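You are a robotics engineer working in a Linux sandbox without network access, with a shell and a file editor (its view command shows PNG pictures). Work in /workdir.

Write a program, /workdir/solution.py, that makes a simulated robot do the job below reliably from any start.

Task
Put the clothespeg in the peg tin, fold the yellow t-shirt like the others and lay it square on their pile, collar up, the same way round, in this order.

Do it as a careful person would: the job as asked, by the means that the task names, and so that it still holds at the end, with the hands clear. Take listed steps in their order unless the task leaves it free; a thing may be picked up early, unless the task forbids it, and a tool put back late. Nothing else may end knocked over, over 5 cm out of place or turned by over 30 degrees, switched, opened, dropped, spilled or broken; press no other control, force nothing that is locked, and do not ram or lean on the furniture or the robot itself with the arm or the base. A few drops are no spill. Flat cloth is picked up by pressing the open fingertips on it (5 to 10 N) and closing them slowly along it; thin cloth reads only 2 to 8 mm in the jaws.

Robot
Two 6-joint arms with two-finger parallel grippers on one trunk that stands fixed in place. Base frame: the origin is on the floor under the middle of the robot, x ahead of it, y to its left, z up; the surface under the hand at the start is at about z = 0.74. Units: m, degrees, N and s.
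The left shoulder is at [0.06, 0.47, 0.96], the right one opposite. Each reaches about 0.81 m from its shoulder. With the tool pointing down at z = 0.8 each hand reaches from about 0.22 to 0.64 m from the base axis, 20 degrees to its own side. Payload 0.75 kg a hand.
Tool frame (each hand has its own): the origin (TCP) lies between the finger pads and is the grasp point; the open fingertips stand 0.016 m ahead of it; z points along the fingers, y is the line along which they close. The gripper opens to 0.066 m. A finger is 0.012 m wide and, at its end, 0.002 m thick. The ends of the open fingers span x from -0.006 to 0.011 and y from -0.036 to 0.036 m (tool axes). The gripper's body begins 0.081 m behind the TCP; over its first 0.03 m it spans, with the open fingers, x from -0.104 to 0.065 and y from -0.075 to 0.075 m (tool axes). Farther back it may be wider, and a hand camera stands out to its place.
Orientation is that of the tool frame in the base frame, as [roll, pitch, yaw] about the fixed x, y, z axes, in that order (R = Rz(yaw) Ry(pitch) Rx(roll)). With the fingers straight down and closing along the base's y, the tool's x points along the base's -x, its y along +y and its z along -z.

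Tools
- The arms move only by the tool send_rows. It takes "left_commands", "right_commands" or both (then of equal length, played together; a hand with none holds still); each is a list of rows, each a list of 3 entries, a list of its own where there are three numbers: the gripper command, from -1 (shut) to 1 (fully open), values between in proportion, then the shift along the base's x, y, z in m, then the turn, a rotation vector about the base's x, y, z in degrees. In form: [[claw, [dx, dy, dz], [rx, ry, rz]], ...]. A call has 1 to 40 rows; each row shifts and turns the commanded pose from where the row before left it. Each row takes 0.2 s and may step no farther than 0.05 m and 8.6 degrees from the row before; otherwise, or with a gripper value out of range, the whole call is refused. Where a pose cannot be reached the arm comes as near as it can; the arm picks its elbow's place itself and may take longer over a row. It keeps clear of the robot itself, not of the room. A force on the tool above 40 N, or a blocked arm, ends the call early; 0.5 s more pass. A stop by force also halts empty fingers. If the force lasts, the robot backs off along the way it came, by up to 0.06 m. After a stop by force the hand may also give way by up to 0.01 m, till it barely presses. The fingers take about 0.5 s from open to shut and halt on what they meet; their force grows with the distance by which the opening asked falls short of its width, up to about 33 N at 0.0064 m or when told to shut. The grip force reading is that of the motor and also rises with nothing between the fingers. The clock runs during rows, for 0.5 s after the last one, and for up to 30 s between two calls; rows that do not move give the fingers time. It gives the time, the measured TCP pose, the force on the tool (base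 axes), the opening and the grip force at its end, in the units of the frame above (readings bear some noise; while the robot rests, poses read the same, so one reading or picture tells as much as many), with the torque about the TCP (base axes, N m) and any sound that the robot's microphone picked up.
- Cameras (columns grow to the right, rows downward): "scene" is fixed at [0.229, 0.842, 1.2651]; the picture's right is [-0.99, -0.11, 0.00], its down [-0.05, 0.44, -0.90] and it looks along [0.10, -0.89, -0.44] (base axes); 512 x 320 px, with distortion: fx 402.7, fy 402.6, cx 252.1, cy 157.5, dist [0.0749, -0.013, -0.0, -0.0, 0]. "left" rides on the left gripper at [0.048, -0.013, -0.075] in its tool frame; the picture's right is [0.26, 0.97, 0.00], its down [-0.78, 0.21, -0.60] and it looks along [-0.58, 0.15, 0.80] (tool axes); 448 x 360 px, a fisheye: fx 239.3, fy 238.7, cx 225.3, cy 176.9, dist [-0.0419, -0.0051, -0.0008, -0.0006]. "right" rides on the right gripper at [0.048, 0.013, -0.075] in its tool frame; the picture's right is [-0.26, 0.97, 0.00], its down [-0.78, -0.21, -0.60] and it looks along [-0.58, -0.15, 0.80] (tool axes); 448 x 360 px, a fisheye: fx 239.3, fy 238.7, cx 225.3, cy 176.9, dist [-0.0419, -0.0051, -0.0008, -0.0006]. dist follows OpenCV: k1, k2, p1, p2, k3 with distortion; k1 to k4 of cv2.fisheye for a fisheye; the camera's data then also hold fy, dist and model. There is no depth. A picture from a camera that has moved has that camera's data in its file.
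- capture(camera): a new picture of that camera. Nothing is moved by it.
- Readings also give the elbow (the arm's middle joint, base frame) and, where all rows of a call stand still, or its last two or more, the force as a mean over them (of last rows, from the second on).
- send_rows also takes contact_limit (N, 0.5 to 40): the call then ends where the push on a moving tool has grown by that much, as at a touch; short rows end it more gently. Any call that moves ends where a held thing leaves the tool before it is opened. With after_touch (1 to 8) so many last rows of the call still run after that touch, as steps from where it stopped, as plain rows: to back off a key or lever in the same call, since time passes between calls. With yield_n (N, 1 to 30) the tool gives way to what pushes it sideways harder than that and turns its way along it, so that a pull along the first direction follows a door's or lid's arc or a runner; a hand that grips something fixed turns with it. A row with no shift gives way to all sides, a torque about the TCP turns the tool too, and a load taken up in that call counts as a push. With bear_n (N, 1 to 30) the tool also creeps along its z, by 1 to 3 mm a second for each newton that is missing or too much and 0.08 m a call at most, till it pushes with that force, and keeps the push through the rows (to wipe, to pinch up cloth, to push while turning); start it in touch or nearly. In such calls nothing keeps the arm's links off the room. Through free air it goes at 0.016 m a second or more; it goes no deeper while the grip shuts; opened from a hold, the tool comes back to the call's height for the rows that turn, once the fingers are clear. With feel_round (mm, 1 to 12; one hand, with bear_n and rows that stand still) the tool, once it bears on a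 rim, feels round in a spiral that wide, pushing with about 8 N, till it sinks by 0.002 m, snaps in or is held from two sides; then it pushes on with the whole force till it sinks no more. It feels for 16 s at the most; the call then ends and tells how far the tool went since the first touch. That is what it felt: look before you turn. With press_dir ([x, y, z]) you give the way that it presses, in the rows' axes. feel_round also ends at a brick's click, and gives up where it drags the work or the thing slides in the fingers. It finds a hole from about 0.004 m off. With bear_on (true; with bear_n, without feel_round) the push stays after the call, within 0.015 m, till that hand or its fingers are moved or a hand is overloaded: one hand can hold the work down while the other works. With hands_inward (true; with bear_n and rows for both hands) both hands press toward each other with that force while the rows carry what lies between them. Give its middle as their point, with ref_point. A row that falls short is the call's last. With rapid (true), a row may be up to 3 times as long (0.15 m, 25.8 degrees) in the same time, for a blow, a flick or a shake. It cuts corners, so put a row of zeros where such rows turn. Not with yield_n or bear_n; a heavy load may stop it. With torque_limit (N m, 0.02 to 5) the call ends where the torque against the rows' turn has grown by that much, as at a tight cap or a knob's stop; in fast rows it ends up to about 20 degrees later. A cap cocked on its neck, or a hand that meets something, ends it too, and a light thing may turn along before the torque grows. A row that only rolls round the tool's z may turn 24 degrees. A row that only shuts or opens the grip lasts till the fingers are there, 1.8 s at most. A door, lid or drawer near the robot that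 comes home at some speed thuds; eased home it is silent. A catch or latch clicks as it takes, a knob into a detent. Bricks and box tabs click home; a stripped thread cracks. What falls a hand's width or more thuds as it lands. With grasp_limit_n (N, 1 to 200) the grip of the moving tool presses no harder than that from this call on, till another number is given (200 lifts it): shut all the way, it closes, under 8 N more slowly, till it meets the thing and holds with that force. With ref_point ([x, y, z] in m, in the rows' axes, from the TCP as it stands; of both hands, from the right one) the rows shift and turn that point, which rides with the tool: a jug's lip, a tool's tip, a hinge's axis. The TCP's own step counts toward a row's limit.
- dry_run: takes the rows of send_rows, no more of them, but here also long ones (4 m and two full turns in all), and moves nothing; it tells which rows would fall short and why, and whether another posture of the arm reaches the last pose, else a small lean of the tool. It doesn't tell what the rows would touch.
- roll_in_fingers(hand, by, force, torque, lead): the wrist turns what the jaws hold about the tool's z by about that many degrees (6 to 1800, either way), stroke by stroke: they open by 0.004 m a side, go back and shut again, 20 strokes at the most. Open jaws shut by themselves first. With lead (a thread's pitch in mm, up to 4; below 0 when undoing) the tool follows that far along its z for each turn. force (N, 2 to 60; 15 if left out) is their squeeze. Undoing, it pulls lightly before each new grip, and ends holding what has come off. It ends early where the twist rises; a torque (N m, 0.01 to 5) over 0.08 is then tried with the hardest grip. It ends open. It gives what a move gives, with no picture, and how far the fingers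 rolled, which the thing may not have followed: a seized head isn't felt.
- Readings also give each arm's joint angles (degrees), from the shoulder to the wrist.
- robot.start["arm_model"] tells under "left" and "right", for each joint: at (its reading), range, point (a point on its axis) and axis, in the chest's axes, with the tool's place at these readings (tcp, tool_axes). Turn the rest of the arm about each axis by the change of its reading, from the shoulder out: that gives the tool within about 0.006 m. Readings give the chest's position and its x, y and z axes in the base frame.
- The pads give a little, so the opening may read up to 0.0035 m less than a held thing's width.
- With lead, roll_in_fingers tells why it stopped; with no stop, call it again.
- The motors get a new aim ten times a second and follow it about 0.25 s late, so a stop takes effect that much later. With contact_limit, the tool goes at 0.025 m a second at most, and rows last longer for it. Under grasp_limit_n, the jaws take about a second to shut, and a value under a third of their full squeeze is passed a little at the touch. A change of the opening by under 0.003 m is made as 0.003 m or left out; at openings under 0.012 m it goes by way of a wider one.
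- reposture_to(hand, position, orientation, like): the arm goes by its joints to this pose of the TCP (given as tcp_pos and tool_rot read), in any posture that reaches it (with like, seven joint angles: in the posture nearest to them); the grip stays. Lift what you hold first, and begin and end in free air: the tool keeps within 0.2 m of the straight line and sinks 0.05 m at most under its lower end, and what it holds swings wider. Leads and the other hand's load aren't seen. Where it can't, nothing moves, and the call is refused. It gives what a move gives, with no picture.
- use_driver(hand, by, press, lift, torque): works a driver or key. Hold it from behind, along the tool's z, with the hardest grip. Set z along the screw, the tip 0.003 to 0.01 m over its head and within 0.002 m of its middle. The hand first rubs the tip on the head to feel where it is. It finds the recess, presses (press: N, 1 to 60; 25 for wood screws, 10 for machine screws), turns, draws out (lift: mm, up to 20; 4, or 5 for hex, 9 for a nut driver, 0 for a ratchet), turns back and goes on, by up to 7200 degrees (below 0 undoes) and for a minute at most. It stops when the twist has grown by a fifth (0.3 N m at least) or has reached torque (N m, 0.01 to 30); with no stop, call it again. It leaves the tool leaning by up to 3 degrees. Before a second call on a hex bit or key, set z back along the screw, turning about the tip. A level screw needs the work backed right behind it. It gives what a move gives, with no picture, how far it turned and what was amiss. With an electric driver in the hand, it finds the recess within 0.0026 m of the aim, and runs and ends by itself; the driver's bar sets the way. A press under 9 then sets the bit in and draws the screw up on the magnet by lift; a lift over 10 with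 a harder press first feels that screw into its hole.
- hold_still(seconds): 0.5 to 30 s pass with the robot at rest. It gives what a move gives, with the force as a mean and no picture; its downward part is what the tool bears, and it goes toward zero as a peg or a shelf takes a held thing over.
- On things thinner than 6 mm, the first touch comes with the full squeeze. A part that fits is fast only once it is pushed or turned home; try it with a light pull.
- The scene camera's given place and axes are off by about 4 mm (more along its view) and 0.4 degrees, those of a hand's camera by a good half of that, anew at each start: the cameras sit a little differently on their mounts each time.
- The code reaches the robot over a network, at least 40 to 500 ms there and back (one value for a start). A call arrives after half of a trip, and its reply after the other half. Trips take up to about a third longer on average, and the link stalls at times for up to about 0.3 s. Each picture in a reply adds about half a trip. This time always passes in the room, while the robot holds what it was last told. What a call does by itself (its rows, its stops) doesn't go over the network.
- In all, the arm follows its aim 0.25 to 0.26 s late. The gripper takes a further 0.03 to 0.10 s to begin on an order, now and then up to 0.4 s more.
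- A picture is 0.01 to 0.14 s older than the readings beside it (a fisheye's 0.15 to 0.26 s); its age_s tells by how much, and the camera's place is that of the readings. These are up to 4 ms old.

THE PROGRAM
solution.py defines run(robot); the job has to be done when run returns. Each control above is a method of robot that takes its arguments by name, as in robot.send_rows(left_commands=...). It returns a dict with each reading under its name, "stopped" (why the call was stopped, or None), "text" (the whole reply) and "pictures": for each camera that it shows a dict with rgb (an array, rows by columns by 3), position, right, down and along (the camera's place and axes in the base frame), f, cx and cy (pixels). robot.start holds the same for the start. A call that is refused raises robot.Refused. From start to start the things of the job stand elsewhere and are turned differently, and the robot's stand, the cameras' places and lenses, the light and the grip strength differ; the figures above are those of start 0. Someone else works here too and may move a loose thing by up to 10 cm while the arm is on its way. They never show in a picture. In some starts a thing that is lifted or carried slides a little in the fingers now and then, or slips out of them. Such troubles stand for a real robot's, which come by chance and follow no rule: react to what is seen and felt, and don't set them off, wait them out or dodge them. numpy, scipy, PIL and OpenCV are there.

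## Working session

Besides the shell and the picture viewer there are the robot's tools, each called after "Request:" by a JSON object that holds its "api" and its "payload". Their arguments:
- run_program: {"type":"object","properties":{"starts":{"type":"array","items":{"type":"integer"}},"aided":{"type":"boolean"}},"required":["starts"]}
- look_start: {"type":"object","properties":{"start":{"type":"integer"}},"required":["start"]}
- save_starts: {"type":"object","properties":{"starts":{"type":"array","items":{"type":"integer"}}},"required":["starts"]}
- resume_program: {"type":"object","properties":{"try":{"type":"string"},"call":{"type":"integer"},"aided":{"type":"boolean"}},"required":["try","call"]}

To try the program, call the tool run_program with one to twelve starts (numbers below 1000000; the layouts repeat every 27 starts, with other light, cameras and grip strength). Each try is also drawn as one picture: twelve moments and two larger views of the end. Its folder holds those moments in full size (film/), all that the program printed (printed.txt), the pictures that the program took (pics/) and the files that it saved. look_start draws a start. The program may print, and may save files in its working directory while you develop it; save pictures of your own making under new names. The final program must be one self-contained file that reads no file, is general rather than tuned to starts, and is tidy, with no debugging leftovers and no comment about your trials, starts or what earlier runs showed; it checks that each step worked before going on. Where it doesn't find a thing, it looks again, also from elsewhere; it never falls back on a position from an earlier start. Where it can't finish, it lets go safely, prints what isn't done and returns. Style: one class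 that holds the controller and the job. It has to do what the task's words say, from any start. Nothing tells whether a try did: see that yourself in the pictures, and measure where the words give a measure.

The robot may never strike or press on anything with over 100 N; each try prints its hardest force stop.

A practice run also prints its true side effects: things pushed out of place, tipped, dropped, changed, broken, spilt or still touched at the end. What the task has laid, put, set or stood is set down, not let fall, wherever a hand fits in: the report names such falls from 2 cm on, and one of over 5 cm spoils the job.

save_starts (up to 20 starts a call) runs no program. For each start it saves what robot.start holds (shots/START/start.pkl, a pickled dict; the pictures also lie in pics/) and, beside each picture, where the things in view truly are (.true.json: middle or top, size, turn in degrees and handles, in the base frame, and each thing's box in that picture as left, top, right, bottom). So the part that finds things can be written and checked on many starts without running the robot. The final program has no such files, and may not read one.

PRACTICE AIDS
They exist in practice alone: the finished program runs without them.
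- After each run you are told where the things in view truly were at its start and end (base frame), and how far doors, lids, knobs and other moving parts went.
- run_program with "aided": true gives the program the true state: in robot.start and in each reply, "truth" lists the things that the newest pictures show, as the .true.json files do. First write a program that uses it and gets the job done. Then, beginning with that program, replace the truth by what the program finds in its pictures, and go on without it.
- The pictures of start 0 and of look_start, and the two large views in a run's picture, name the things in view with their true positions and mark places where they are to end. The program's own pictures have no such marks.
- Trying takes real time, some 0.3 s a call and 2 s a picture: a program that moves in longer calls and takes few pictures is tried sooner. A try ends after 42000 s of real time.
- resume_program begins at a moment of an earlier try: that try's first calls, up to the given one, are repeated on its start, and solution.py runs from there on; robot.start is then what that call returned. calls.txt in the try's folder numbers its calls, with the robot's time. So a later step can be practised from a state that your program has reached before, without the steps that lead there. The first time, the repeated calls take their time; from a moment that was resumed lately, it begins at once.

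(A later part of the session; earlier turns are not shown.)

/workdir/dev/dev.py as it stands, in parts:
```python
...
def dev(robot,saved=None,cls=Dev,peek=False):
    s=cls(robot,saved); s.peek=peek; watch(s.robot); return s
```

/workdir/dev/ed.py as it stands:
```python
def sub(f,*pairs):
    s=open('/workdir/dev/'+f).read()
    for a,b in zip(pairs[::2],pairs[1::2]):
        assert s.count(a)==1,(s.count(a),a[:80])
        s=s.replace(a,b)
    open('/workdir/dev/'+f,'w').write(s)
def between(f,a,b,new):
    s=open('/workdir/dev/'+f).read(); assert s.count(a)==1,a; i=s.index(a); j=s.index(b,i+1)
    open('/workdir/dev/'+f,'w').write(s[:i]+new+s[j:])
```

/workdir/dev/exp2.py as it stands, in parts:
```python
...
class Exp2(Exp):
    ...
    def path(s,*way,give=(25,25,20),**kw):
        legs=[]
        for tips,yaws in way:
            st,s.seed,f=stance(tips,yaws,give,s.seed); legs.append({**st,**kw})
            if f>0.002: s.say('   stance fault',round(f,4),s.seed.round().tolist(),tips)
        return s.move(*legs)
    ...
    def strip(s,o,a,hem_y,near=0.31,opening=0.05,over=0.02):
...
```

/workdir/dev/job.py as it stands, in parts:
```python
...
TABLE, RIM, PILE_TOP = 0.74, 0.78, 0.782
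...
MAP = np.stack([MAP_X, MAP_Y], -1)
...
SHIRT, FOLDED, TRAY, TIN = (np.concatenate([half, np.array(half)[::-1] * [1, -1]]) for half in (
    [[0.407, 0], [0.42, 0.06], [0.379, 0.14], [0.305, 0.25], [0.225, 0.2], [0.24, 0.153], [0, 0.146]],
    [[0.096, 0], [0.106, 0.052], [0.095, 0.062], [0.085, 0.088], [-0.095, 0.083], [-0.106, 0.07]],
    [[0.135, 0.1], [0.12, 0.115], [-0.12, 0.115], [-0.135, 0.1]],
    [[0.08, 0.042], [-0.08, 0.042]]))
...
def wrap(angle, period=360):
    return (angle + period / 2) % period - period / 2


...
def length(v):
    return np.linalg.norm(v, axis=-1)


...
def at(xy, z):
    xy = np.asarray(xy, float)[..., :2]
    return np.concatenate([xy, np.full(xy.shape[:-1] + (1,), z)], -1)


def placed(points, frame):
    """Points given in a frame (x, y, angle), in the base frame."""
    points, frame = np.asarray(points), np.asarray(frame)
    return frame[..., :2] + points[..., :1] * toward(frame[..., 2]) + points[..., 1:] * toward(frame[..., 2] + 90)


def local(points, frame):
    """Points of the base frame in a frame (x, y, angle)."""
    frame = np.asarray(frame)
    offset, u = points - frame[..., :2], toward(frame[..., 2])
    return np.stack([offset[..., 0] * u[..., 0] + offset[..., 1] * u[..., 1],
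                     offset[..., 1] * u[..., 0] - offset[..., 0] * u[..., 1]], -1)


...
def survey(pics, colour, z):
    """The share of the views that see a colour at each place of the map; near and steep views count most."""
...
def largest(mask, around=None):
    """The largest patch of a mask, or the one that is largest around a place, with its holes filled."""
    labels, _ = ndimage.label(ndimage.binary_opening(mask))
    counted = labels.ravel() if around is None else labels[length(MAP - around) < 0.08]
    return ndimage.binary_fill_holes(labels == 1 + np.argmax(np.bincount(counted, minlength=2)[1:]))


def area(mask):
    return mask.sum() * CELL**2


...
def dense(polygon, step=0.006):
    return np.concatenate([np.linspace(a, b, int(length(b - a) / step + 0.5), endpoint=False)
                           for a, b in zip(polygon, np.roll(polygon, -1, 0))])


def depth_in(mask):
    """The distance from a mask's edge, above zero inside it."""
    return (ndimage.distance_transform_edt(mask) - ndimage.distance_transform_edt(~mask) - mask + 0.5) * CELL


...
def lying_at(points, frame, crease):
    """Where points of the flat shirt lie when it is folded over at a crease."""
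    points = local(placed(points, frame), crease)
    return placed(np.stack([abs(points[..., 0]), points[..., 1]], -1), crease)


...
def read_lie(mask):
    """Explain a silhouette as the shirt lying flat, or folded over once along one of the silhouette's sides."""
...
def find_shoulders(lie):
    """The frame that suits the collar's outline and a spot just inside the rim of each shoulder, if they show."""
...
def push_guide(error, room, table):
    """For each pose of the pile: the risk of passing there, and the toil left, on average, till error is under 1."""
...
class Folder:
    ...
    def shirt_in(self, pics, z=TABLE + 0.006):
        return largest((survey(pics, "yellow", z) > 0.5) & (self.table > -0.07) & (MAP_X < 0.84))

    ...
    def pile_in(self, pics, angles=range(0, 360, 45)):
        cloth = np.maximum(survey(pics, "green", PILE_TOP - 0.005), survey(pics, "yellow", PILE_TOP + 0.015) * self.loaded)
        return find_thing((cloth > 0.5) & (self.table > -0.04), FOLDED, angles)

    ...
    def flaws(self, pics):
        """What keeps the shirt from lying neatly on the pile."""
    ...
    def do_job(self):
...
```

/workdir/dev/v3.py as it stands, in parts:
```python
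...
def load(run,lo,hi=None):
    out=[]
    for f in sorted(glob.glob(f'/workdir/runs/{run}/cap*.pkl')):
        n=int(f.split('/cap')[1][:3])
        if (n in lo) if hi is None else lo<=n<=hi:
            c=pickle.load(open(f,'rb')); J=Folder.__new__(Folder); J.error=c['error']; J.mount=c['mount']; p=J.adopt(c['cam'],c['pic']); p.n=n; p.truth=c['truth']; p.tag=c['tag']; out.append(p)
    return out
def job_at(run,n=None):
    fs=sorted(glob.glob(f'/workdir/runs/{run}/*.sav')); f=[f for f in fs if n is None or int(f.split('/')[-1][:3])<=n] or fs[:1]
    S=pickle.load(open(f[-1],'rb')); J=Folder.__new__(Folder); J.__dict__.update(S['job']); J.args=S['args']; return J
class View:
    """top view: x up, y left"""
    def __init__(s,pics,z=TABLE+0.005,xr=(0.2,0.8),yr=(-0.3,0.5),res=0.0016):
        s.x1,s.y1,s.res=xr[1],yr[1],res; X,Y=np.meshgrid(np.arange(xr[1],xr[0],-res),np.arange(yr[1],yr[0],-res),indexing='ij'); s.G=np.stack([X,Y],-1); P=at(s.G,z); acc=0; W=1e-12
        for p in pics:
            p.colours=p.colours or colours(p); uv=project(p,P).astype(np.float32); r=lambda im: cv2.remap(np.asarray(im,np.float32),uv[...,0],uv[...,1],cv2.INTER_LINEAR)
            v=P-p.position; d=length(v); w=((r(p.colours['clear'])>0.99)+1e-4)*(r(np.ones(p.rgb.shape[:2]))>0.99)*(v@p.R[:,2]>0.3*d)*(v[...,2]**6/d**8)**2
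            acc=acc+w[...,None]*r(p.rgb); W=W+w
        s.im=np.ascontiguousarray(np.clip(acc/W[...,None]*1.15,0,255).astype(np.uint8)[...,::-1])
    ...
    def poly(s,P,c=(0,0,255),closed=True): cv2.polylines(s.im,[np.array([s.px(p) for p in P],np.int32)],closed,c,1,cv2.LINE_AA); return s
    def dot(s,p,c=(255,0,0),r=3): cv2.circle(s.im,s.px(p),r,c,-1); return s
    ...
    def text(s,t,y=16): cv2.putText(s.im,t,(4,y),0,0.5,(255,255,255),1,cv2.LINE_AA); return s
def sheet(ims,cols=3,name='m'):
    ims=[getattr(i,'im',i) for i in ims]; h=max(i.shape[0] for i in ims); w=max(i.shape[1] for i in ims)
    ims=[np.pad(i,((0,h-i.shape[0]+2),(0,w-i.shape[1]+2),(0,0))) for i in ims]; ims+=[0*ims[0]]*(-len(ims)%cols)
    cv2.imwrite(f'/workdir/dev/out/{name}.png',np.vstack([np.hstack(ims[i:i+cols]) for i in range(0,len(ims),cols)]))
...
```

```bash
cd /workdir/runs; for r in 017_* 018_* 019_*; do echo $r $(stat -c '%y' $r/job.py | cut -c6-19) $(stat -c '%y' $r/log.txt | cut -c6-19) $(grep '^#' $r/log.txt | tail -1 | cut -c1-70); done; nproc; free -m | head -2
```

```text
017_start20 12-29 03:30:27 12-29 03:46:12 #129 shift_tray [232.6 s,4 rows,real 4/943] | l [0.36,0.416,1.06] e[5
017_start3 12-29 03:30:27 12-29 03:49:59 #166 shift_tray [292.5 s,4 rows,real 5/1171] | l [0.444,0.294,1.06] e
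017_start5 12-29 03:30:27 12-29 03:46:48 #132 shift_tray [235.9 s,4 rows,real 3/979] | l [0.293,0.337,1.06] e[
018_start12 12-29 04:00:11 12-29 04:09:41 #88 return_pile.find_pile [193.1 s,4 rows,real 4/568] | r [0.253,-0.4
018_start20 12-29 04:00:13 12-29 04:09:33 #101 return_pile.find_pile [189.0 s,4 rows,real 4/558] | r [0.352,-0.
018_start26 12-29 04:00:11 12-29 04:04:02 #45 take_stock [65.6 s,13 rows,real 7/212] | l [0.33,0.23,1.12] e[6,-
018_start3 12-29 04:00:14 12-29 04:05:38 #64 fetch_pile.find_pile [105.3 s,4 rows,real 3/323] | r [0.363,-0.27
018_start7 12-29 04:00:11 12-29 04:17:04 #197 return_pile.find_pile [326.2 s,4 rows,real 4/1011] | r [0.394,-0
018_start8 12-29 04:00:13 12-29 04:06:38 #70 fetch_pile.find_pile [131.9 s,4 rows,real 4/383] | r [0.402,-0.26
019_start0 12-29 04:32:37 12-29 05:42:54 #239 set_down.trail [395.4 s,14 rows,real 71/4216] | l [0.34,0.42,1.0
019_start12 12-29 04:32:37 12-29 05:43:15 #218 drape.hoist [415.1 s,9 rows,real 73/4228] | l [0.342,0.127,1.148
019_start21 12-29 04:32:41 12-29 05:43:32 #211 advance.open_out [384.6 s,12 rows,real 72/4251] | l [0.605,0.348
2
               total        used        free      shared  buff/cache   available
Mem:            3984         324        3566          13         316        3659
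```

```bash
cd /workdir/dev; cat > t.py <<'E'
from v3 import *
import resource
J=job_at('022_start12',200); P=load('022_start12',198,200); J.loaded=True
print(J.flaws(P), J.pile_in(P,103+np.array([-20,0,20])), resource.getrusage(0).ru_maxrss/1e3)
home=J.homes['pile']
g=push_guide(lambda f: np.hypot(length(f[..., :2] - home[:2]) / 0.023, wrap(f[..., 2] - home[2]) / 14), depth_in(J.table>0), J.table)
print(resource.getrusage(0).ru_maxrss/1e3)
E
python3 t.py
sed -i 's/^LIMIT=.*/LIMIT=dict(real=9000,advance=10,trouble=4)/' dev.py
cat > ../solution.py <<'E'
import sys; sys.path.insert(0,'/workdir/dev')
from dev import *
def run(robot):
    dev(robot,peek=True).do_job()
E
```

```text
[] [  0.46803341  -0.14134422 104.0459319 ] 124.212
311.856
```

Request:
{"api": "run_program", "payload": {"starts": [35,30,53,40,49,41], "aided": true}}

```text
start 35: the program crashed; ended at 542 s after 278 calls; force stops 1, the hardest at 45 N; side effects: none; picture: runs/023_start35/film.png
truly, at the start (base frame, m): clothespeg middle [0.511, 0.195, 0.748], turned -59.0 degrees; yellow t-shirt middle [0.579, 0.42, 0.777], its own corners (two of the hem, then the upper outer ends) [[0.57, 0.396, 0.745], [0.563, 0.448, 0.746], [0.522, 0.49, 0.745], [0.641, 0.389, 0.745]], the middle of its top edge [0.568, 0.444, 0.813], 18% lying open; folded green t-shirt middle [0.512, -0.324, 0.771], turned -91.0 degrees; washing tray middle [0.573, 0.426, 0.76], turned -74.0 degrees; folded blue t-shirt middle [0.523, -0.333, 0.75], turned -94.0 degrees
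truly, at the end (base frame, m): clothespeg middle [0.765, -0.298, 0.752], turned -66.0 degrees; wash tin top [0.74, -0.312, 0.744], turned -66.0 degrees; yellow t-shirt middle [0.591, 0.056, 0.746], its own corners (two of the hem, then the upper outer ends) [[0.68, -0.217, 0.745], [0.504, 0.017, 0.754], [0.658, 0.31, 0.771], [0.394, -0.057, 0.743]], the middle of its top edge [0.486, 0.185, 0.742], 66% lying open; peg tin middle [0.74, -0.312, 0.762], turned -66.0 degrees; folded blue t-shirt middle [0.522, -0.334, 0.75], turned -94.0 degrees; folded green t-shirt middle [0.503, -0.33, 0.771], turned -92.0 degrees; washing tray middle [0.58, 0.63, 0.76], turned -90.0 degrees; clay pot middle [0.99, -0.52, 0.782], turned -90.0 degrees
Shirt: a move ended early (stopped in row 4 (left hand): the force on the tool passed its limit at 45 N (the readings are from after the stop); the commanded pose is now the measured one)
Shirt: a pinch came up empty
Shirt: a pinch came up empty
Traceback (most recent call last):
  File "solution.py", line 4, in run
    dev(robot,peek=True).do_job()
    ~~~~~~~~~~~~~~~~~~~~~~~~~~~^^
  File "/workdir/dev/job.py", line 1318, in do_job
    while undone and self.attempt(steps[undone[0]]):
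                     ~~~~~~~~~~~~^^^^^^^^^^^^^^^^^^
  File "/workdir/dev/job.py", line 1299, in attempt
    step(*arguments)
    ~~~~^^^^^^^^^^^^
  File "/workdir/dev/job.py", line 1288, in fold_shirt
    if self.advance():
       ~~~~~~~~~~~~^^
  File "/workdir/dev/dev.py", line 67, in g
    if L.count.get('advance',0)>LIMIT['advance'] or L.count.get('set_down',0)>LIMIT['trouble']: raise SystemError('step limit')
                                                                                                ^^^^^^^^^^^^^^^^^^^^^^^^^^^^^^^
SystemError: step limit

start 30: the program ran to its end; ended at 633 s after 370 calls; force stops 0; side effects: none; picture: runs/023_start30/film.png
truly, at the start (base frame, m): clothespeg middle [0.438, 0.059, 0.748], turned 22.0 degrees; wash tin top [0.711, -0.341, 0.744], turned -73.0 degrees; yellow t-shirt middle [0.555, 0.271, 0.777], its own corners (two of the hem, then the upper outer ends) [[0.538, 0.251, 0.745], [0.549, 0.302, 0.746], [0.524, 0.356, 0.745], [0.603, 0.222, 0.745]], the middle of its top edge [0.552, 0.297, 0.813], 18% lying open; washing tray middle [0.551, 0.279, 0.76], turned -93.0 degrees
truly, at the end (base frame, m): clothespeg middle [0.725, -0.332, 0.752], turned -72.0 degrees; yellow t-shirt middle [0.455, -0.487, 0.797], its own corners (two of the hem, then the upper outer ends) [[0.541, -0.461, 0.788], [0.519, -0.498, 0.792], [0.475, -0.465, 0.783], [0.501, -0.515, 0.8]], the middle of its top edge [0.569, -0.486, 0.783], 27% lying open; folded green t-shirt middle [0.464, -0.491, 0.771], turned -85.0 degrees; folded blue t-shirt middle [0.472, -0.489, 0.75], turned -88.0 degrees; washing tray middle [0.555, 0.28, 0.76], turned -94.0 degrees
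Peg: the grasp missed the peg
Done.

start 53: the program ran to its end; ended at 692 s after 360 calls; force stops 0; side effects: none; picture: runs/023_start53/film.png
truly, at the start (base frame, m): clothespeg middle [0.301, 0.051, 0.748], turned 139.0 degrees; wash tin top [0.607, -0.356, 0.744], turned -82.0 degrees; yellow t-shirt middle [0.432, 0.302, 0.777], its own corners (two of the hem, then the upper outer ends) [[0.419, 0.281, 0.745], [0.423, 0.333, 0.746], [0.391, 0.384, 0.745], [0.486, 0.26, 0.745]], the middle of its top edge [0.427, 0.328, 0.813], 18% lying open; washing tray middle [0.428, 0.31, 0.76], turned -86.0 degrees; folded green t-shirt middle [0.377, -0.443, 0.771], turned -85.0 degrees; folded blue t-shirt middle [0.39, -0.447, 0.75], turned -88.0 degrees
truly, at the end (base frame, m): clothespeg middle [0.607, -0.356, 0.752], turned 96.0 degrees; wash tin top [0.607, -0.356, 0.744], turned -82.0 degrees; yellow t-shirt middle [0.354, -0.431, 0.797], its own corners (two of the hem, then the upper outer ends) [[0.421, -0.394, 0.789], [0.405, -0.412, 0.789], [0.385, -0.422, 0.784], [0.395, -0.458, 0.804]], the middle of its top edge [0.463, -0.413, 0.783], 26% lying open; folded green t-shirt middle [0.366, -0.434, 0.771], turned -78.0 degrees; folded blue t-shirt middle [0.37, -0.427, 0.75], turned -78.0 degrees; washing tray middle [0.424, 0.316, 0.76], turned -86.0 degrees; peg tin middle [0.607, -0.356, 0.762], turned -82.0 degrees
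Done.

start 40: the program crashed; ended at 333 s after 227 calls; force stops 0; side effects: wash tee is still touched; picture: runs/023_start40/film.png
truly, at the start (base frame, m): clothespeg middle [0.33, 0.165, 0.748], turned 141.0 degrees; wash tin top [0.646, -0.266, 0.744], turned -66.0 degrees; yellow t-shirt middle [0.435, 0.387, 0.777], its own corners (two of the hem, then the upper outer ends) [[0.422, 0.364, 0.745], [0.423, 0.417, 0.746], [0.387, 0.464, 0.745], [0.492, 0.348, 0.745]], the middle of its top edge [0.427, 0.412, 0.813], 18% lying open; washing tray middle [0.429, 0.394, 0.76], turned -82.0 degrees; folded green t-shirt middle [0.388, -0.406, 0.771], turned -86.0 degrees; folded blue t-shirt middle [0.402, -0.411, 0.75], turned -89.0 degrees; peg tin middle [0.646, -0.266, 0.762], turned -66.0 degrees
truly, at the end (base frame, m): clothespeg middle [0.632, -0.265, 0.752], turned 119.0 degrees; yellow t-shirt middle [0.487, 0.027, 0.744], its own corners (two of the hem, then the upper outer ends) [[0.71, -0.147, 0.743], [0.685, 0.141, 0.742], [0.385, 0.268, 0.748], [0.392, -0.151, 0.741]], the middle of its top edge [0.3, 0.038, 0.742], 91% lying open; folded green t-shirt middle [0.388, -0.406, 0.771], turned -86.0 degrees; folded blue t-shirt middle [0.402, -0.411, 0.75], turned -89.0 degrees; peg tin middle [0.626, -0.267, 0.762], turned -60.0 degrees; washing tray middle [0.431, 0.585, 0.76], turned -91.0 degrees
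Shirt: a pinch came up empty
Shirt: a pinch came up empty
Shirt: a pinch came up empty
Shirt: a pinch came up empty
Shirt: a pinch came up empty
Traceback (most recent call last):
  File "/workdir/dev/job.py", line 1288, in fold_shirt
    if self.advance():
       ~~~~~~~~~~~~^^
  File "/workdir/dev/dev.py", line 71, in g
    r=f(s,*a,**k)
  File "/workdir/dev/job.py", line 1246, in advance
    self.halve(hold, angle)
    ~~~~~~~~~~^^^^^^^^^^^^^
  File "/workdir/dev/dev.py", line 71, in g
    r=f(s,*a,**k)
  File "/workdir/dev/job.py", line 1152, in halve
    self.pinch(hold.spots, hold.yaws, 0.036)
    ~~~~~~~~~~^^^^^^^^^^^^^^^^^^^^^^^^^^^^^^
  File "/workdir/dev/dev.py", line 71, in g
    r=f(s,*a,**k)
  File "/workdir/dev/job.py", line 720, in pinch
    self.expect(all(map(self.holds, spots)), "a pinch came up empty")
    ~~~~~~~~~~~^^^^^^^^^^^^^^^^^^^^^^^^^^^^^^^^^^^^^^^^^^^^^^^^^^^^^^
  File "/workdir/dev/job.py", line 606, in expect
    raise RuntimeError(trouble)
RuntimeError: a pinch came up empty

During handling of the above exception, another exception occurred:

Traceback (most recent call last):
  File "solution.py", line 4, in run
    dev(robot,peek=True).do_job()
    ~~~~~~~~~~~~~~~~~~~~~~~~~~~^^
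  File "/workdir/dev/job.py", line 1318, in do_job
    while undone and self.attempt(steps[undone[0]]):
                     ~~~~~~~~~~~~^^^^^^^^^^^^^^^^^^
  File "/workdir/dev/job.py", line 1299, in attempt
    step(*arguments)
    ~~~~^^^^^^^^^^^^
  File "/workdir/dev/job.py", line 1292, in fold_shirt
    self.attempt(self.set_down)
    ~~~~~~~~~~~~^^^^^^^^^^^^^^^
  File "/workdir/dev/job.py", line 1299, in attempt
    step(*arguments)
    ~~~~^^^^^^^^^^^^
  File "/workdir/dev/dev.py", line 67, in g
    if L.count.get('advance',0)>LIMIT['advance'] or L.count.get('set_down',0)>LIMIT['trouble']: raise SystemError('step limit')
                                                                                                ^^^^^^^^^^^^^^^^^^^^^^^^^^^^^^^
SystemError: step limit

start 49: the program ran to its end; ended at 603 s after 370 calls; force stops 1, the hardest at 40 N; side effects: none; picture: runs/023_start49/film.png
truly, at the start (base frame, m): clothespeg middle [0.49, 0.171, 0.748], turned -165.0 degrees; wash tin top [0.668, -0.352, 0.744], turned -121.0 degrees; yellow t-shirt middle [0.449, 0.358, 0.777], its own corners (two of the hem, then the upper outer ends) [[0.431, 0.34, 0.745], [0.445, 0.39, 0.746], [0.423, 0.446, 0.745], [0.494, 0.306, 0.745]], the middle of its top edge [0.448, 0.385, 0.813], 18% lying open; washing tray middle [0.446, 0.367, 0.76], turned -97.0 degrees; folded green t-shirt middle [0.412, -0.233, 0.771], turned -88.0 degrees; folded blue t-shirt middle [0.424, -0.239, 0.75], turned -90.0 degrees
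truly, at the end (base frame, m): clothespeg middle [0.662, -0.354, 0.752], turned -122.0 degrees; wash tin top [0.665, -0.351, 0.744], turned -121.0 degrees; yellow t-shirt middle [0.405, -0.232, 0.796], its own corners (two of the hem, then the upper outer ends) [[0.503, -0.208, 0.792], [0.46, -0.226, 0.783], [0.405, -0.203, 0.783], [0.424, -0.271, 0.791]], the middle of its top edge [0.512, -0.237, 0.787], 25% lying open; washing tray middle [0.445, 0.372, 0.76], turned -96.0 degrees; folded green t-shirt middle [0.421, -0.242, 0.771], turned -89.0 degrees; folded blue t-shirt middle [0.426, -0.236, 0.75], turned -89.0 degrees; peg tin middle [0.665, -0.351, 0.762], turned -121.0 degrees
Shirt: a move ended early (stopped in row 4 (right hand): the force on the tool passed its limit at 40 N (the readings are from after the stop); the commanded pose is now the measured one)
Shirt: a move ended early (out of reach)
Pile: a move ended early (out of reach)
Done.

start 41: the program crashed; ended at 423 s after 280 calls; force stops 1, the hardest at 48 N; side effects: none; picture: runs/023_start41/film.png
truly, at the start (base frame, m): clothespeg middle [0.448, 0.078, 0.748], turned 20.0 degrees; wash tin top [0.658, -0.422, 0.744], turned -115.0 degrees; yellow t-shirt middle [0.403, 0.274, 0.777], its own corners (two of the hem, then the upper outer ends) [[0.387, 0.254, 0.745], [0.398, 0.305, 0.746], [0.372, 0.359, 0.745], [0.451, 0.225, 0.745]], the middle of its top edge [0.401, 0.3, 0.813], 18% lying open; washing tray middle [0.399, 0.281, 0.76], turned -93.0 degrees
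truly, at the end (base frame, m): clothespeg middle [0.657, -0.428, 0.752], turned 64.0 degrees; wash tin top [0.658, -0.422, 0.744], turned -115.0 degrees; yellow t-shirt middle [0.531, 0.054, 0.755], its own corners (two of the hem, then the upper outer ends) [[0.538, -0.15, 0.742], [0.489, -0.074, 0.742], [0.462, 0.201, 0.752], [0.407, 0.052, 0.741]], the middle of its top edge [0.55, 0.203, 0.763], 42% lying open
Shirt: a move ended early (stopped in row 4 (right hand): the force on the tool passed its limit at 48 N (the readings are from after the stop); the commanded pose is now the measured one)
Shirt: a pinch came up empty
Shirt: a move ended early (out of reach)
Traceback (most recent call last):
  File "solution.py", line 4, in run
    dev(robot,peek=True).do_job()
    ~~~~~~~~~~~~~~~~~~~~~~~~~~~^^
  File "/workdir/dev/job.py", line 1318, in do_job
    while undone and self.attempt(steps[undone[0]]):
                     ~~~~~~~~~~~~^^^^^^^^^^^^^^^^^^
  File "/workdir/dev/job.py", line 1299, in attempt
    step(*arguments)
    ~~~~^^^^^^^^^^^^
  File "/workdir/dev/job.py", line 1288, in fold_shirt
    if self.advance():
       ~~~~~~~~~~~~^^
  File "/workdir/dev/dev.py", line 67, in g
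    if L.count.get('advance',0)>LIMIT['advance'] or L.count.get('set_down',0)>LIMIT['trouble']: raise SystemError('step limit')
                                                                                                ^^^^^^^^^^^^^^^^^^^^^^^^^^^^^^^
SystemError: step limit
```

```bash
cd /workdir/dev; for r in ../runs/023_*; do echo $r $(grep '^#' $r/log.txt | tail -1 | cut -c1-60); done
cat > final.py <<'E'
"""close views of the bundle on the pile"""
from v3 import *
import re
def groups(run):
    G=[]
    for f in sorted(glob.glob(f'/workdir/runs/{run}/cap*verify*.pkl'),key=lambda f:int(re.search(r'cap(\d+)',f)[1])):
        n=int(re.search(r'cap(\d+)',f)[1])
        if G and n-G[-1][-1]<=2: G[-1].append(n)
        else: G.append([n])
    return G
def final(run):
    ims=[]
    for ns in groups(run):
        P=load(run,ns); T=P[-1].truth
        if T: g=T['folded green t-shirt']; y=T['yellow t-shirt']; fr=np.r_[g['centre'][:2],g['yaw']+90]
        else: J=job_at(run,ns[0]); fr=J.things['pile'].frame; y={}
        V=View(P,PILE_TOP+0.018,xr=(-0.15,0.15),yr=(-0.15,0.15),res=0.3/330,frame=fr)
        V.im=(V.im/1.15).astype(np.uint8)
        V.poly(np.array([[1,1],[1,-1],[-1,-1],[-1,1]])*[0.1145,0.0945],(0,255,0))
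        m=largest(survey(P,'yellow',PILE_TOP+0.015)>0.5); Q=local(MAP[m],fr); lo,hi=np.percentile(Q,[0.2,99.8],0)+[[-0.002],[0.002]]
        V.text('%s %d top %.3f'%(run,ns[0],y.get('top_z',0))).text('%.0f %.0f | %.0f %.0f fill %.2f'%(lo[0]*1e3,hi[0]*1e3,lo[1]*1e3,hi[1]*1e3,area(m)/np.prod(hi-lo)),324)
        if y:
            for c in y['corners']: V.dot(local(np.array(c[:2]),fr),(255,0,0),2)
            V.dot(local(np.array(y['neck'][:2]),fr),(0,0,0),2)
            print(run,ns[0],'corners',np.c_[(local(np.array(y['corners'])[:,:2],fr)*1000).round(),np.array(y['corners'])[:,2]*1000].astype(int).tolist(),'neck',(local(np.array(y['neck'][:2]),fr)*1000).round(),'centre',(local(np.array(y['centre'][:2]),fr)*1000).round())
        ims+=[V]
    return ims
if __name__=='__main__':
    sheet([i for r in sys.argv[1:] for i in final(r)],4)
E
python3 - <<'E'
from ed import *
sub('v3.py',"yr=(-0.3,0.5),res=0.0016):","yr=(-0.3,0.5),res=0.0016,frame=(0,0,0)):","P=at(s.G,z); acc","P=at(placed(s.G,frame),z); acc")
E
python3 final.py 023_start30 023_start53 023_start49
```

```text
../runs/023_start30 #370 [632.4 s,5 rows,real 7/7334] | l [0.34,0.42,1.04] e[0
../runs/023_start35 #278 advance.open_out [542.0 s,3 rows,real 37/7400] | l [0.
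../runs/023_start40 #227 halve.pinch [332.9 s,5 rows,real 21/4120] | l [0.338,0
../runs/023_start41 #280 set_down [422.8 s,4 rows,real 4/6218] | l [0.375,0.234
../runs/023_start49 #370 [602.5 s,5 rows,real 8/6463] | l [0.34,0.42,1.04] e[-
../runs/023_start53 #360 [691.4 s,4 rows,real 10/7671] | l [0.34,0.42,1.04] e[
023_start30 292 corners [[106, -87, 788], [92, 98, 789], [-105, 78, 790], [-111, -60, 819]] neck [106.  -3.] centre [-7.  4.]
023_start30 353 corners [[92, 97, 788], [-108, 77, 790], [-113, -61, 815], [106, -88, 797]] neck [105.  -4.] centre [-9.  5.]
023_start53 227 corners [[107, -76, 791], [92, 81, 802], [-110, 72, 816], [-108, -76, 807]] neck [98. -2.] centre [-12.   3.]
023_start53 343 corners [[92, 85, 799], [-110, 74, 816], [-109, -73, 805], [108, -76, 790]] neck [99.  0.] centre [-11.   5.]
023_start49 250 corners [[92, -68, 791], [104, 80, 785], [-102, 87, 814], [-120, -66, 821]] neck [89.  2.] centre [-17.   8.]
023_start49 353 corners [[106, 81, 785], [-101, 91, 810], [-113, -70, 798], [95, -66, 791]] neck [91.  3.] centre [-16.  10.]
```

View /workdir/dev/out/m.png

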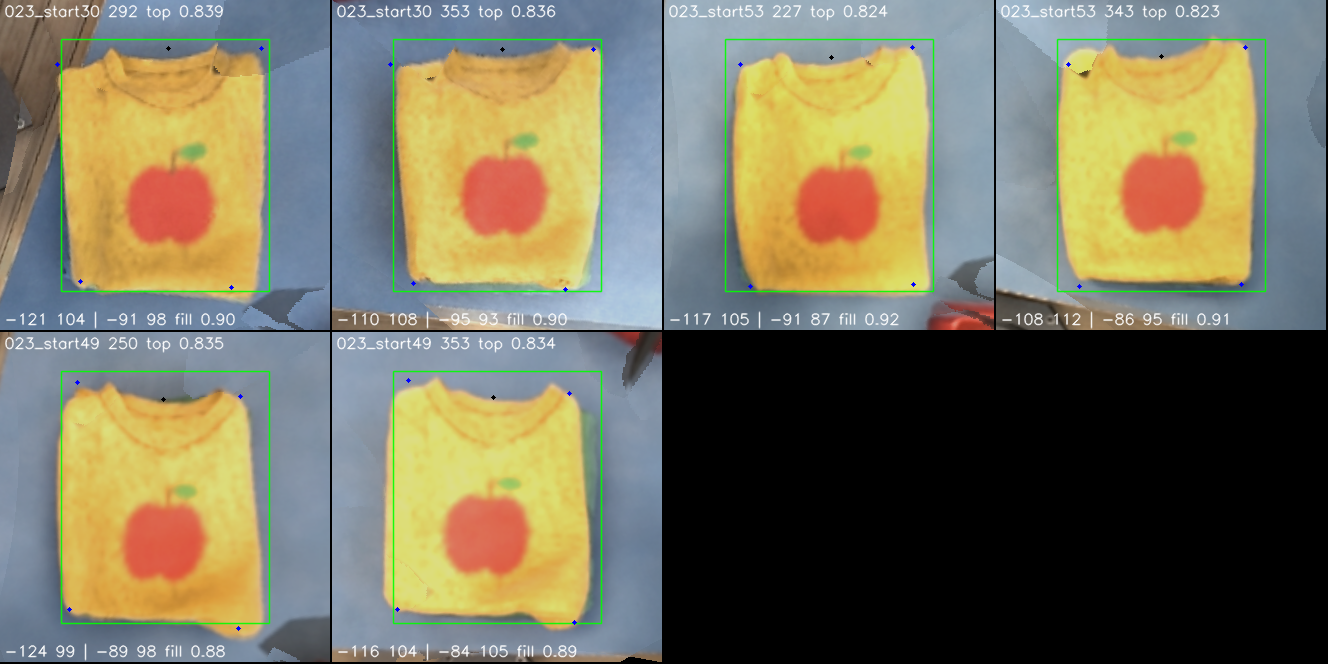

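```bash
cd /workdir/dev; ls ../runs/023_start30/film; python3 - <<'E'
import cv2,glob,numpy as np,pickle,re
from v3 import *
ims=[]
for r in ('023_start30','023_start53','023_start49'):
    f=sorted(glob.glob(f'/workdir/runs/{r}/film/*.png')); im=cv2.imread(f[-1]); print(im.shape,[x[-11:] for x in f[-5:]])
    F=cv2.imread(f'/workdir/runs/{r}/film.png'); ims.append(cv2.resize(F[600:1000,0:640][120:300,100:380],None,fx=1.6,fy=1.6,interpolation=cv2.INTER_CUBIC))
for r in ('023_start30','023_start53','023_start49'):
    f=sorted(glob.glob(f'/workdir/runs/{r}/film/*.png')); im=cv2.imread(f[-3]); h,w=im.shape[:2]; ims.append(cv2.resize(im[int(h*.3):int(h*.75),int(w*.15):int(w*.6)],(448,288),interpolation=cv2.INTER_CUBIC))
sheet(ims,3)
E
cat > steps.py <<'E'
import sys,re
for run in sys.argv[1:]:
    print('==',run); last=''
    for l in open(f'/workdir/runs/{run}/log.txt'):
        m=re.match(r'#(\d+) .*?\[([\d.]+) s',l)
        if m: last='#%s t=%.0f'%(m[1],float(m[2]))
        s=l.strip()
        if re.match(r'> (advance)',s): print(); print(last,end=' ')
        elif re.match(r'> (lift_heap|take_end|open_out|lay_flat|halve|fetch_pile|drape|lay_aside|take_halved|make_room|grasp_peg|verify)',s): print(s.split()[1]+(s.split()[-1][:-1] if s.startswith('> halve') else ''),end=' ')
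        elif s.startswith('> push'): print('p',end='')
        elif s.startswith('> trail'): print('t',end=' ')
        elif s.startswith('read_lie'): print('ov'+re.search(r'overlap=([\d.]+)',s)[1][:4],end=' ')
        elif s.startswith('find_shoulders None'): print('noSh',end=' ')
        elif s.startswith('lies_open'): print('open='+s.split()[1][0],end=' ')
        elif s.startswith('= shoulder_hold None'): print('noHold',end=' ')
        elif s.startswith('!'):
            if s.split(' ',2)[2]!=globals().get('e') or last!=globals().get('el'): print('[%s %s %s]'%(last.split()[0],s.split()[1],s.split(' ',2)[2][:42]),end=' ')
            e=s.split(' ',2)[2]; el=last
    print('\nend',last)
E
python3 steps.py 023_start30 023_start53 023_start49 023_start35 023_start40 023_start41
```

```text
00_0s.png
01_42s.png
02_74s.png
03_112s.png
04_156s.png
05_206s.png
06_255s.png
07_328s.png
08_438s.png
09_486s.png
10_548s.png
11_633s.png
(400, 640, 3) ['07_328s.png', '08_438s.png', '09_486s.png', '10_548s.png', '11_633s.png']
(400, 640, 3) ['07_401s.png', '08_428s.png', '09_502s.png', '10_622s.png', '11_692s.png']
(400, 640, 3) ['07_324s.png', '08_399s.png', '09_446s.png', '10_527s.png', '11_603s.png']
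== 023_start30
grasp_peg [#24 grasp_peg the grasp missed the peg] grasp_peg make_room 
#73 t=126 lift_heap open_out t t t 
#123 t=211 ov0.88 noSh take_end open_out t 
#151 t=260 ov0.85 noSh take_end open_out t 
#179 t=307 ov0.92 lay_flat 
#194 t=336 ov0.90 open=T halve90 fetch_pile ppppptake_halved drape verify pppppverify 
end #370 t=632
== 023_start53
grasp_peg make_room 
#48 t=97 lift_heap open_out t t 
#88 t=176 ov0.69 take_end open_out t 
#116 t=230 ov0.91 lay_flat 
#131 t=262 ov0.92 open=T halve90 fetch_pile pppptake_halved drape verify ppppppppppverify 
end #360 t=691
== 023_start49
grasp_peg grasp_peg make_room 
#66 t=106 lift_heap open_out t [#88 pinch a move ended early (stopped in row 4 (righ] lay_aside 
#91 t=150 ov0.26 take_end open_out t 
#118 t=193 [#119 advance a move ended early (out of reach)] 
#120 t=198 ov0.94 noSh take_end open_out t 
#148 t=243 ov0.95 lay_flat 
#163 t=270 ov0.93 open=T halve90 fetch_pile pppptake_halved drape verify pppp[#298 push a move ended early (out of reach)] ppppverify 
end #370 t=602
== 023_start35
grasp_peg grasp_peg make_room 
#66 t=131 lift_heap open_out t t 
#107 t=210 ov0.80 lay_flat 
#122 t=242 ov0.77 noSh take_end open_out t 
#149 t=294 ov0.86 lay_flat 
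#164 t=325 ov0.69 take_end open_out t 
#191 t=376 ov0.87 noSh take_end [#201 pinch a move ended early (stopped in row 4 (left] 
#202 t=396 ov0.88 noSh take_end open_out t 
#229 t=448 ov0.75 lay_flat [#238 pinch a pinch came up empty] 
#239 t=467 ov0.81 open=F lay_flat [#249 pinch a pinch came up empty] 
#250 t=488 ov0.75 open=F take_end open_out t 
end #278 t=542
== 023_start40
grasp_peg grasp_peg make_room 
#66 t=95 lift_heap open_out t t 
#106 t=153 ov0.68 take_end open_out t 
#133 t=193 ov0.90 noSh take_end open_out t 
#162 t=237 ov0.91 lay_flat 
#177 t=261 ov0.92 open=T halve90 [#186 pinch a pinch came up empty] 
#187 t=276 ov0.93 lay_flat [#196 pinch a pinch came up empty] 
#197 t=290 ov0.91 open=T halve90 [#206 pinch a pinch came up empty] 
#207 t=305 ov0.91 lay_flat [#217 pinch a pinch came up empty] 
#218 t=320 ov0.92 open=T halve90 [#227 pinch a pinch came up empty] 
end #227 t=333
== 023_start41
grasp_peg grasp_peg make_room 
#66 t=100 lift_heap open_out t t 
#107 t=159 ov0.85 noSh take_end open_out t 
#134 t=198 ov0.68 take_end open_out t 
#163 t=240 ov0.90 noSh take_end [#173 pinch a move ended early (stopped in row 4 (righ] 
#174 t=255 ov0.91 noSh take_end open_out t 
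#200 t=296 ov0.91 noSh take_end open_out t 
#227 t=342 ov0.83 lay_flat [#236 pinch a pinch came up empty] 
#237 t=355 ov0.83 open=F lay_flat 
#252 t=380 ov0.75 open=F take_end open_out t 
#278 t=419 [#279 advance a move ended early (out of reach)] 
end #280 t=423
```

View /workdir/dev/out/m.png

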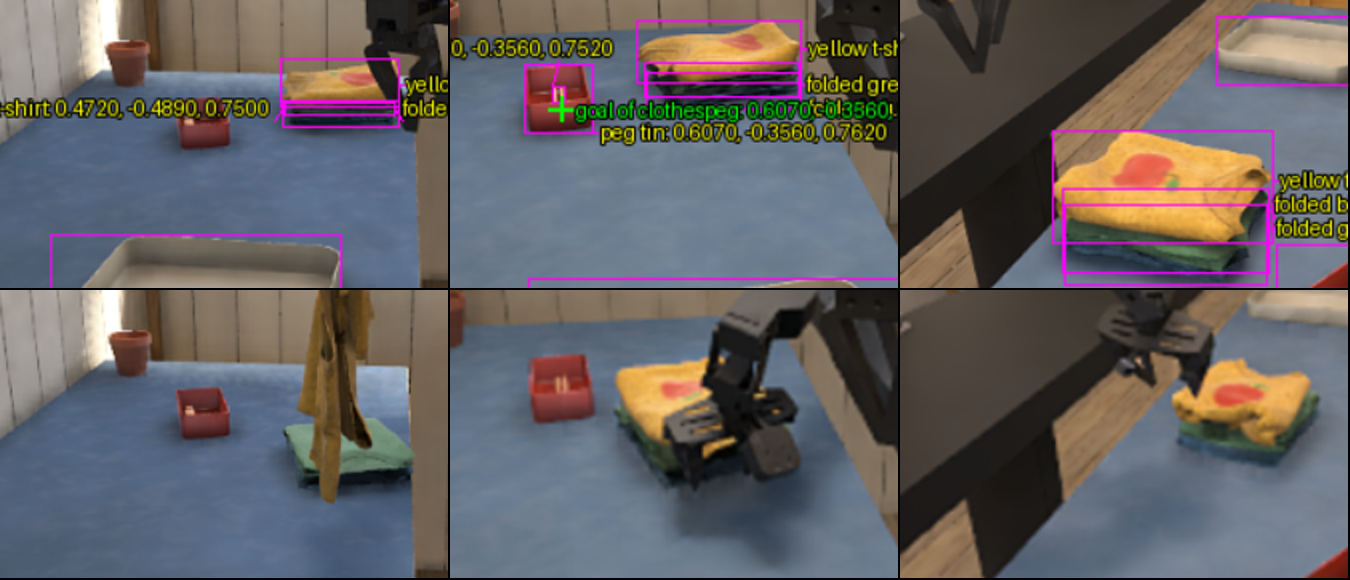

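```bash
cd /workdir/runs; show(){ echo "== $1"; shift; }; f(){ r=$1; shift; echo "== $r"; for n in "$@"; do grep -E "^#$n " $r/log.txt | sed 's/stops so far.*//; s/\[[0-9.]* s,\([0-9]*\) rows,real [0-9\/]*\]/\1r/; s/the force on the tool passed.*measured one//' | cut -c1-420; done; }
f 023_start40 175 176 185 186 195 196 205 206 216 217 226 227; f 023_start35 200 201 237 238 248 249; f 023_start41 172 173 235 236 277 278 279; f 023_start49 86 87 88 117 118 119 297 298
```

```text
== 023_start40
#175 advance.lay_flat 6r  | l [0.692,0.146,1.156] e[0,-2,-12] lean 65 F[-8,4,-4] w2.1 | r [0.692,-0.126,1.155] e[0,4,-8] lean 67 F[-9,-4,-4] w2.1
#176 advance.lay_flat 15r  | l [0.345,0.18,0.778] e[-2,3,-4] lean 2 F[3,-4,-3] w2.1 | r [0.345,-0.08,0.778] e[-3,-2,-1] lean 2 F[4,4,-2] w2.1
#185 halve.pinch 17r  | l [0.337,0.166,0.801] e[-1,3,7] lean 2 F[1,-1,1] w35.9 | r [0.332,-0.088,0.801] e[3,0,12] lean 2 F[1,1,1] w35.9
#186 halve.pinch 5r  | l [0.336,0.165,0.747] e[1,2,11] lean 2 F[-2,2,13] w3.8 | r [0.328,-0.091,0.747] e[3,-1,10] lean 1 F[1,0,4] w0.0
#195 lay_flat.pinch 11r  | l [0.342,0.164,0.801] e[-1,2,6] lean 1 F[0,0,2] w35.7 | r [0.345,-0.09,0.801] e[2,-1,10] lean 2 F[1,0,0] w35.9
#196 lay_flat.pinch 5r  | l [0.341,0.164,0.747] e[2,2,11] lean 2 F[-1,2,10] w3.2 | r [0.341,-0.092,0.747] e[2,0,11] lean 2 F[0,0,5] w0.0
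#205 halve.pinch 17r  | l [0.347,0.164,0.801] e[-1,4,6] lean 2 F[1,0,1] w35.9 | r [0.344,-0.09,0.801] e[0,-3,10] lean 2 F[2,0,1] w35.9
#206 halve.pinch 5r  | l [0.346,0.162,0.747] e[1,2,11] lean 2 F[-2,3,10] w4.0 | r [0.343,-0.09,0.747] e[-1,-2,11] lean 2 F[-1,-2,5] w0.0
#216 lay_flat.pinch 5r  | l [0.344,0.165,0.747] e[4,2,11] lean 1 F[2,2,10] w3.4 | r [0.348,-0.09,0.747] e[2,-2,11] lean 1 F[0,0,4] w1.7
#217 lay_flat.pinch 1r  | l [0.344,0.165,0.793] e[-3,7,-5] lean 2 F[2,-2,-3] w2.9 | r [0.348,-0.09,0.793] e[-3,-7,-6] lean 3 F[-1,1,-2] w0.0
#226 halve.pinch 17r  | l [0.339,0.171,0.801] e[-1,2,6] lean 2 F[0,0,2] w35.9 | r [0.335,-0.083,0.801] e[3,-2,10] lean 1 F[0,0,2] w35.7
#227 halve.pinch 5r  | l [0.338,0.171,0.747] e[3,1,11] lean 1 F[0,2,12] w3.6 | r [0.33,-0.083,0.747] e[1,-3,11] lean 1 F[-1,-1,3] w0.0
== 023_start35
#200 take_end.pinch 12r  | l [0.639,0.248,0.801] e[-5,0,-2] lean 8 F[0,0,2] w54.6
#201 take_end.pinch 5r stopped in row 4 (left hand):  | l [0.642,0.249,0.746] e[-4,-2,13] lean 8 F[6,-3,2] w30.7 
#237 lay_flat.pinch 15r  | l [0.584,0.243,0.801] e[-3,-3,11] lean 0 F[2,0,0] w35.9 | r [0.423,0.043,0.801] e[2,-3,0] lean 11 F[0,0,1] w35.9 
#238 lay_flat.pinch 5r  | l [0.584,0.248,0.747] e[-2,-4,12] lean 0 F[-4,2,6] w0.0 | r [0.419,0.044,0.747] e[8,-2,13] lean 13 F[1,1,11] w2.3 
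#248 lay_flat.pinch 5r  | l [0.578,0.248,0.747] e[-1,-3,12] lean 0 F[-4,2,3] w1.7 | r [0.422,0.041,0.747] e[5,-1,12] lean 12 F[-3,-8,11] w5.0 
#249 lay_flat.pinch 1r  | l [0.578,0.248,0.793] e[-5,-2,-8] lean 2 F[3,-2,-3] w0.0 | r [0.422,0.041,0.793] e[0,-8,-18] lean 10 F[6,7,-3] w4.0 
== 023_start41
#172 take_end.pinch 12r  | r [0.625,-0.183,0.8] e[-3,1,2] lean 16 F[0,0,1] w54.4
#173 take_end.pinch 5r stopped in row 4 (right hand):  | r [0.625,-0.185,0.745] e[-4,3,17] lean 16 F[8,4,3] w24.4 
#235 lay_flat.pinch 14r  | l [0.411,0.098,0.801] e[1,-2,0] lean 1 F[1,-1,1] w36.0 | r [0.56,-0.114,0.801] e[0,3,9] lean 7 F[0,0,0] w36.0 
#236 lay_flat.pinch 5r  | l [0.408,0.102,0.747] e[3,-3,9] lean 1 F[-3,4,14] w0.0 | r [0.558,-0.118,0.747] e[2,4,14] lean 8 F[-5,-4,7] w4.3 
#277 advance.open_out 12r  | l [0.605,0.229,0.786] e[-8,-4,-6] lean 2 F[-7,4,1] w3.2 | r [0.604,-0.189,0.786] e[-1,3,2] lean 5 F[-7,-3,1] w2.4 
#278 advance.open_out 3r  | l [0.605,0.229,0.866] e[-8,-4,-26] lean 2 F[-1,1,-1] w45.0 | r [0.604,-0.189,0.866] e[-1,1,-15] lean 6 F[5,2,-2] w45.1 
#279 advance 9r  | l [0.37,0.24,1.12] e[5,-6,-9] lean 1 F[2,-1,0] w66.0 | r [0.37,-0.1,1.12] e[21,-2,-11] lean 1 F[-2,-1,-2] w66.0 right hand out of reach, approached as far as the arm can: row 9 (row 9: the arm is stretched; short by 0.019 m and 3.0 degrees) 
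== 023_start49
#87 open_out.pinch 9r  | r [0.46,0.064,0.798] e[-5,-1,1] lean 38 F[1,2,2] w54.9
#88 open_out.pinch 5r stopped in row 4 (right hand):  | r [0.463,0.062,0.743] e[-9,1,16] lean 38 F[-2,-1,1] w15.8 
#117 advance.open_out 12r  | l [0.605,0.258,0.786] e[-8,-5,-7] lean 2 F[-8,2,2] w2.8 | r [0.604,-0.218,0.786] e[-3,5,6] lean 3 F[-10,-3,1] w3.6 
#118 advance.open_out 3r  | l [0.605,0.258,0.866] e[-5,-2,-29] lean 4 F[1,0,0] w45.4 | r [0.604,-0.218,0.866] e[0,1,-12] lean 3 F[0,0,-3] w44.7 
#119 advance 10r  | l [0.37,0.24,1.12] e[5,0,-15] lean 2 F[0,1,-3] w65.9 | r [0.37,-0.1,1.12] e[15,1,-6] lean 1 F[2,1,0] w65.7 right hand out of reach, approached as far as the arm can: row 10 (row 10: the arm is stretched; short by 0.013 m and 1.0 degrees) 
#297 return_pile.push 15r  | l [0.34,0.42,1.04] e[-2,-2,7] lean 2 F[2,0,0] w65.9 | r [0.267,-0.084,0.774] e[-5,2,18] lean 30 F[3,1,4] w65.9 
#298 return_pile.push 6r  | l [0.34,0.42,1.04] e[-2,-2,7] lean 2 F[1,0,0] w65.9 | r [0.243,-0.076,0.774] e[-12,2,37] lean 28 F[0,2,2] w65.9 right hand out of reach, approached as far as the arm can: row 6 (row 6: the arm would meet the robot's body; short by 0.027 m and 2.0 degrees) 
```

```bash
cd /workdir/dev; cat > lies.py <<'E'
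"""top views of every look_down with the reading"""
from v3 import *
import re
def groups(run):
    G=[]
    for f in sorted(glob.glob(f'/workdir/runs/{run}/cap*.pkl')):
        m=re.match(r'cap(\d+)_([a-z]+)_(.*)\.pkl',f.split('/')[-1]); n,tag=int(m[1]),m[3]
        if tag=='advance':
            if G and n-G[-1][-1]<=2: G[-1].append(n)
            else: G.append([n])
    return G
def show(run,which=None,res=0.0021):
    out=[]; G=groups(run); J=job_at(run,G[0][0])
    for ns in (G[1:] if which is None else [g for g in G if any(abs(g[0]-w)<=3 for w in which)]):
        P=load(run,ns); t=P[-1].truth.get('yellow t-shirt',{}); m=J.shirt_in(P); lie=read_lie(m); sh=find_shoulders(lie)
        V=View(P,z=TABLE+0.006,xr=(0.22,0.82),yr=(-0.28,0.42),res=res).text('%s %d %.2f ov%.2f'%(run[4:],ns[0],t.get('lies_open',0),lie.overlap))
        V.poly(lying_at(dense(SHIRT,0.02),lie.frame,lie.crease),(0,0,255))
        for i,c in enumerate(t.get('own_corners',[])): V.dot(c,(255,0,0) if i<2 else (0,0,255),2)
        if 'neck' in t: V.dot(t['neck'],(0,0,0),2)
        if sh:
            for s in sh.spots: V.dot(s,(0,160,0),3)
        out.append(V)
    return out
if __name__=='__main__':
    ims=[]
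    for a in sys.argv[1:]:
        run,_,w=a.partition(':'); ims+=show(run,[int(x) for x in w.split(',')] if w else None)
    sheet(ims,4)
E
python3 lies.py 023_start35 023_start41
```

```text
(no output)
```

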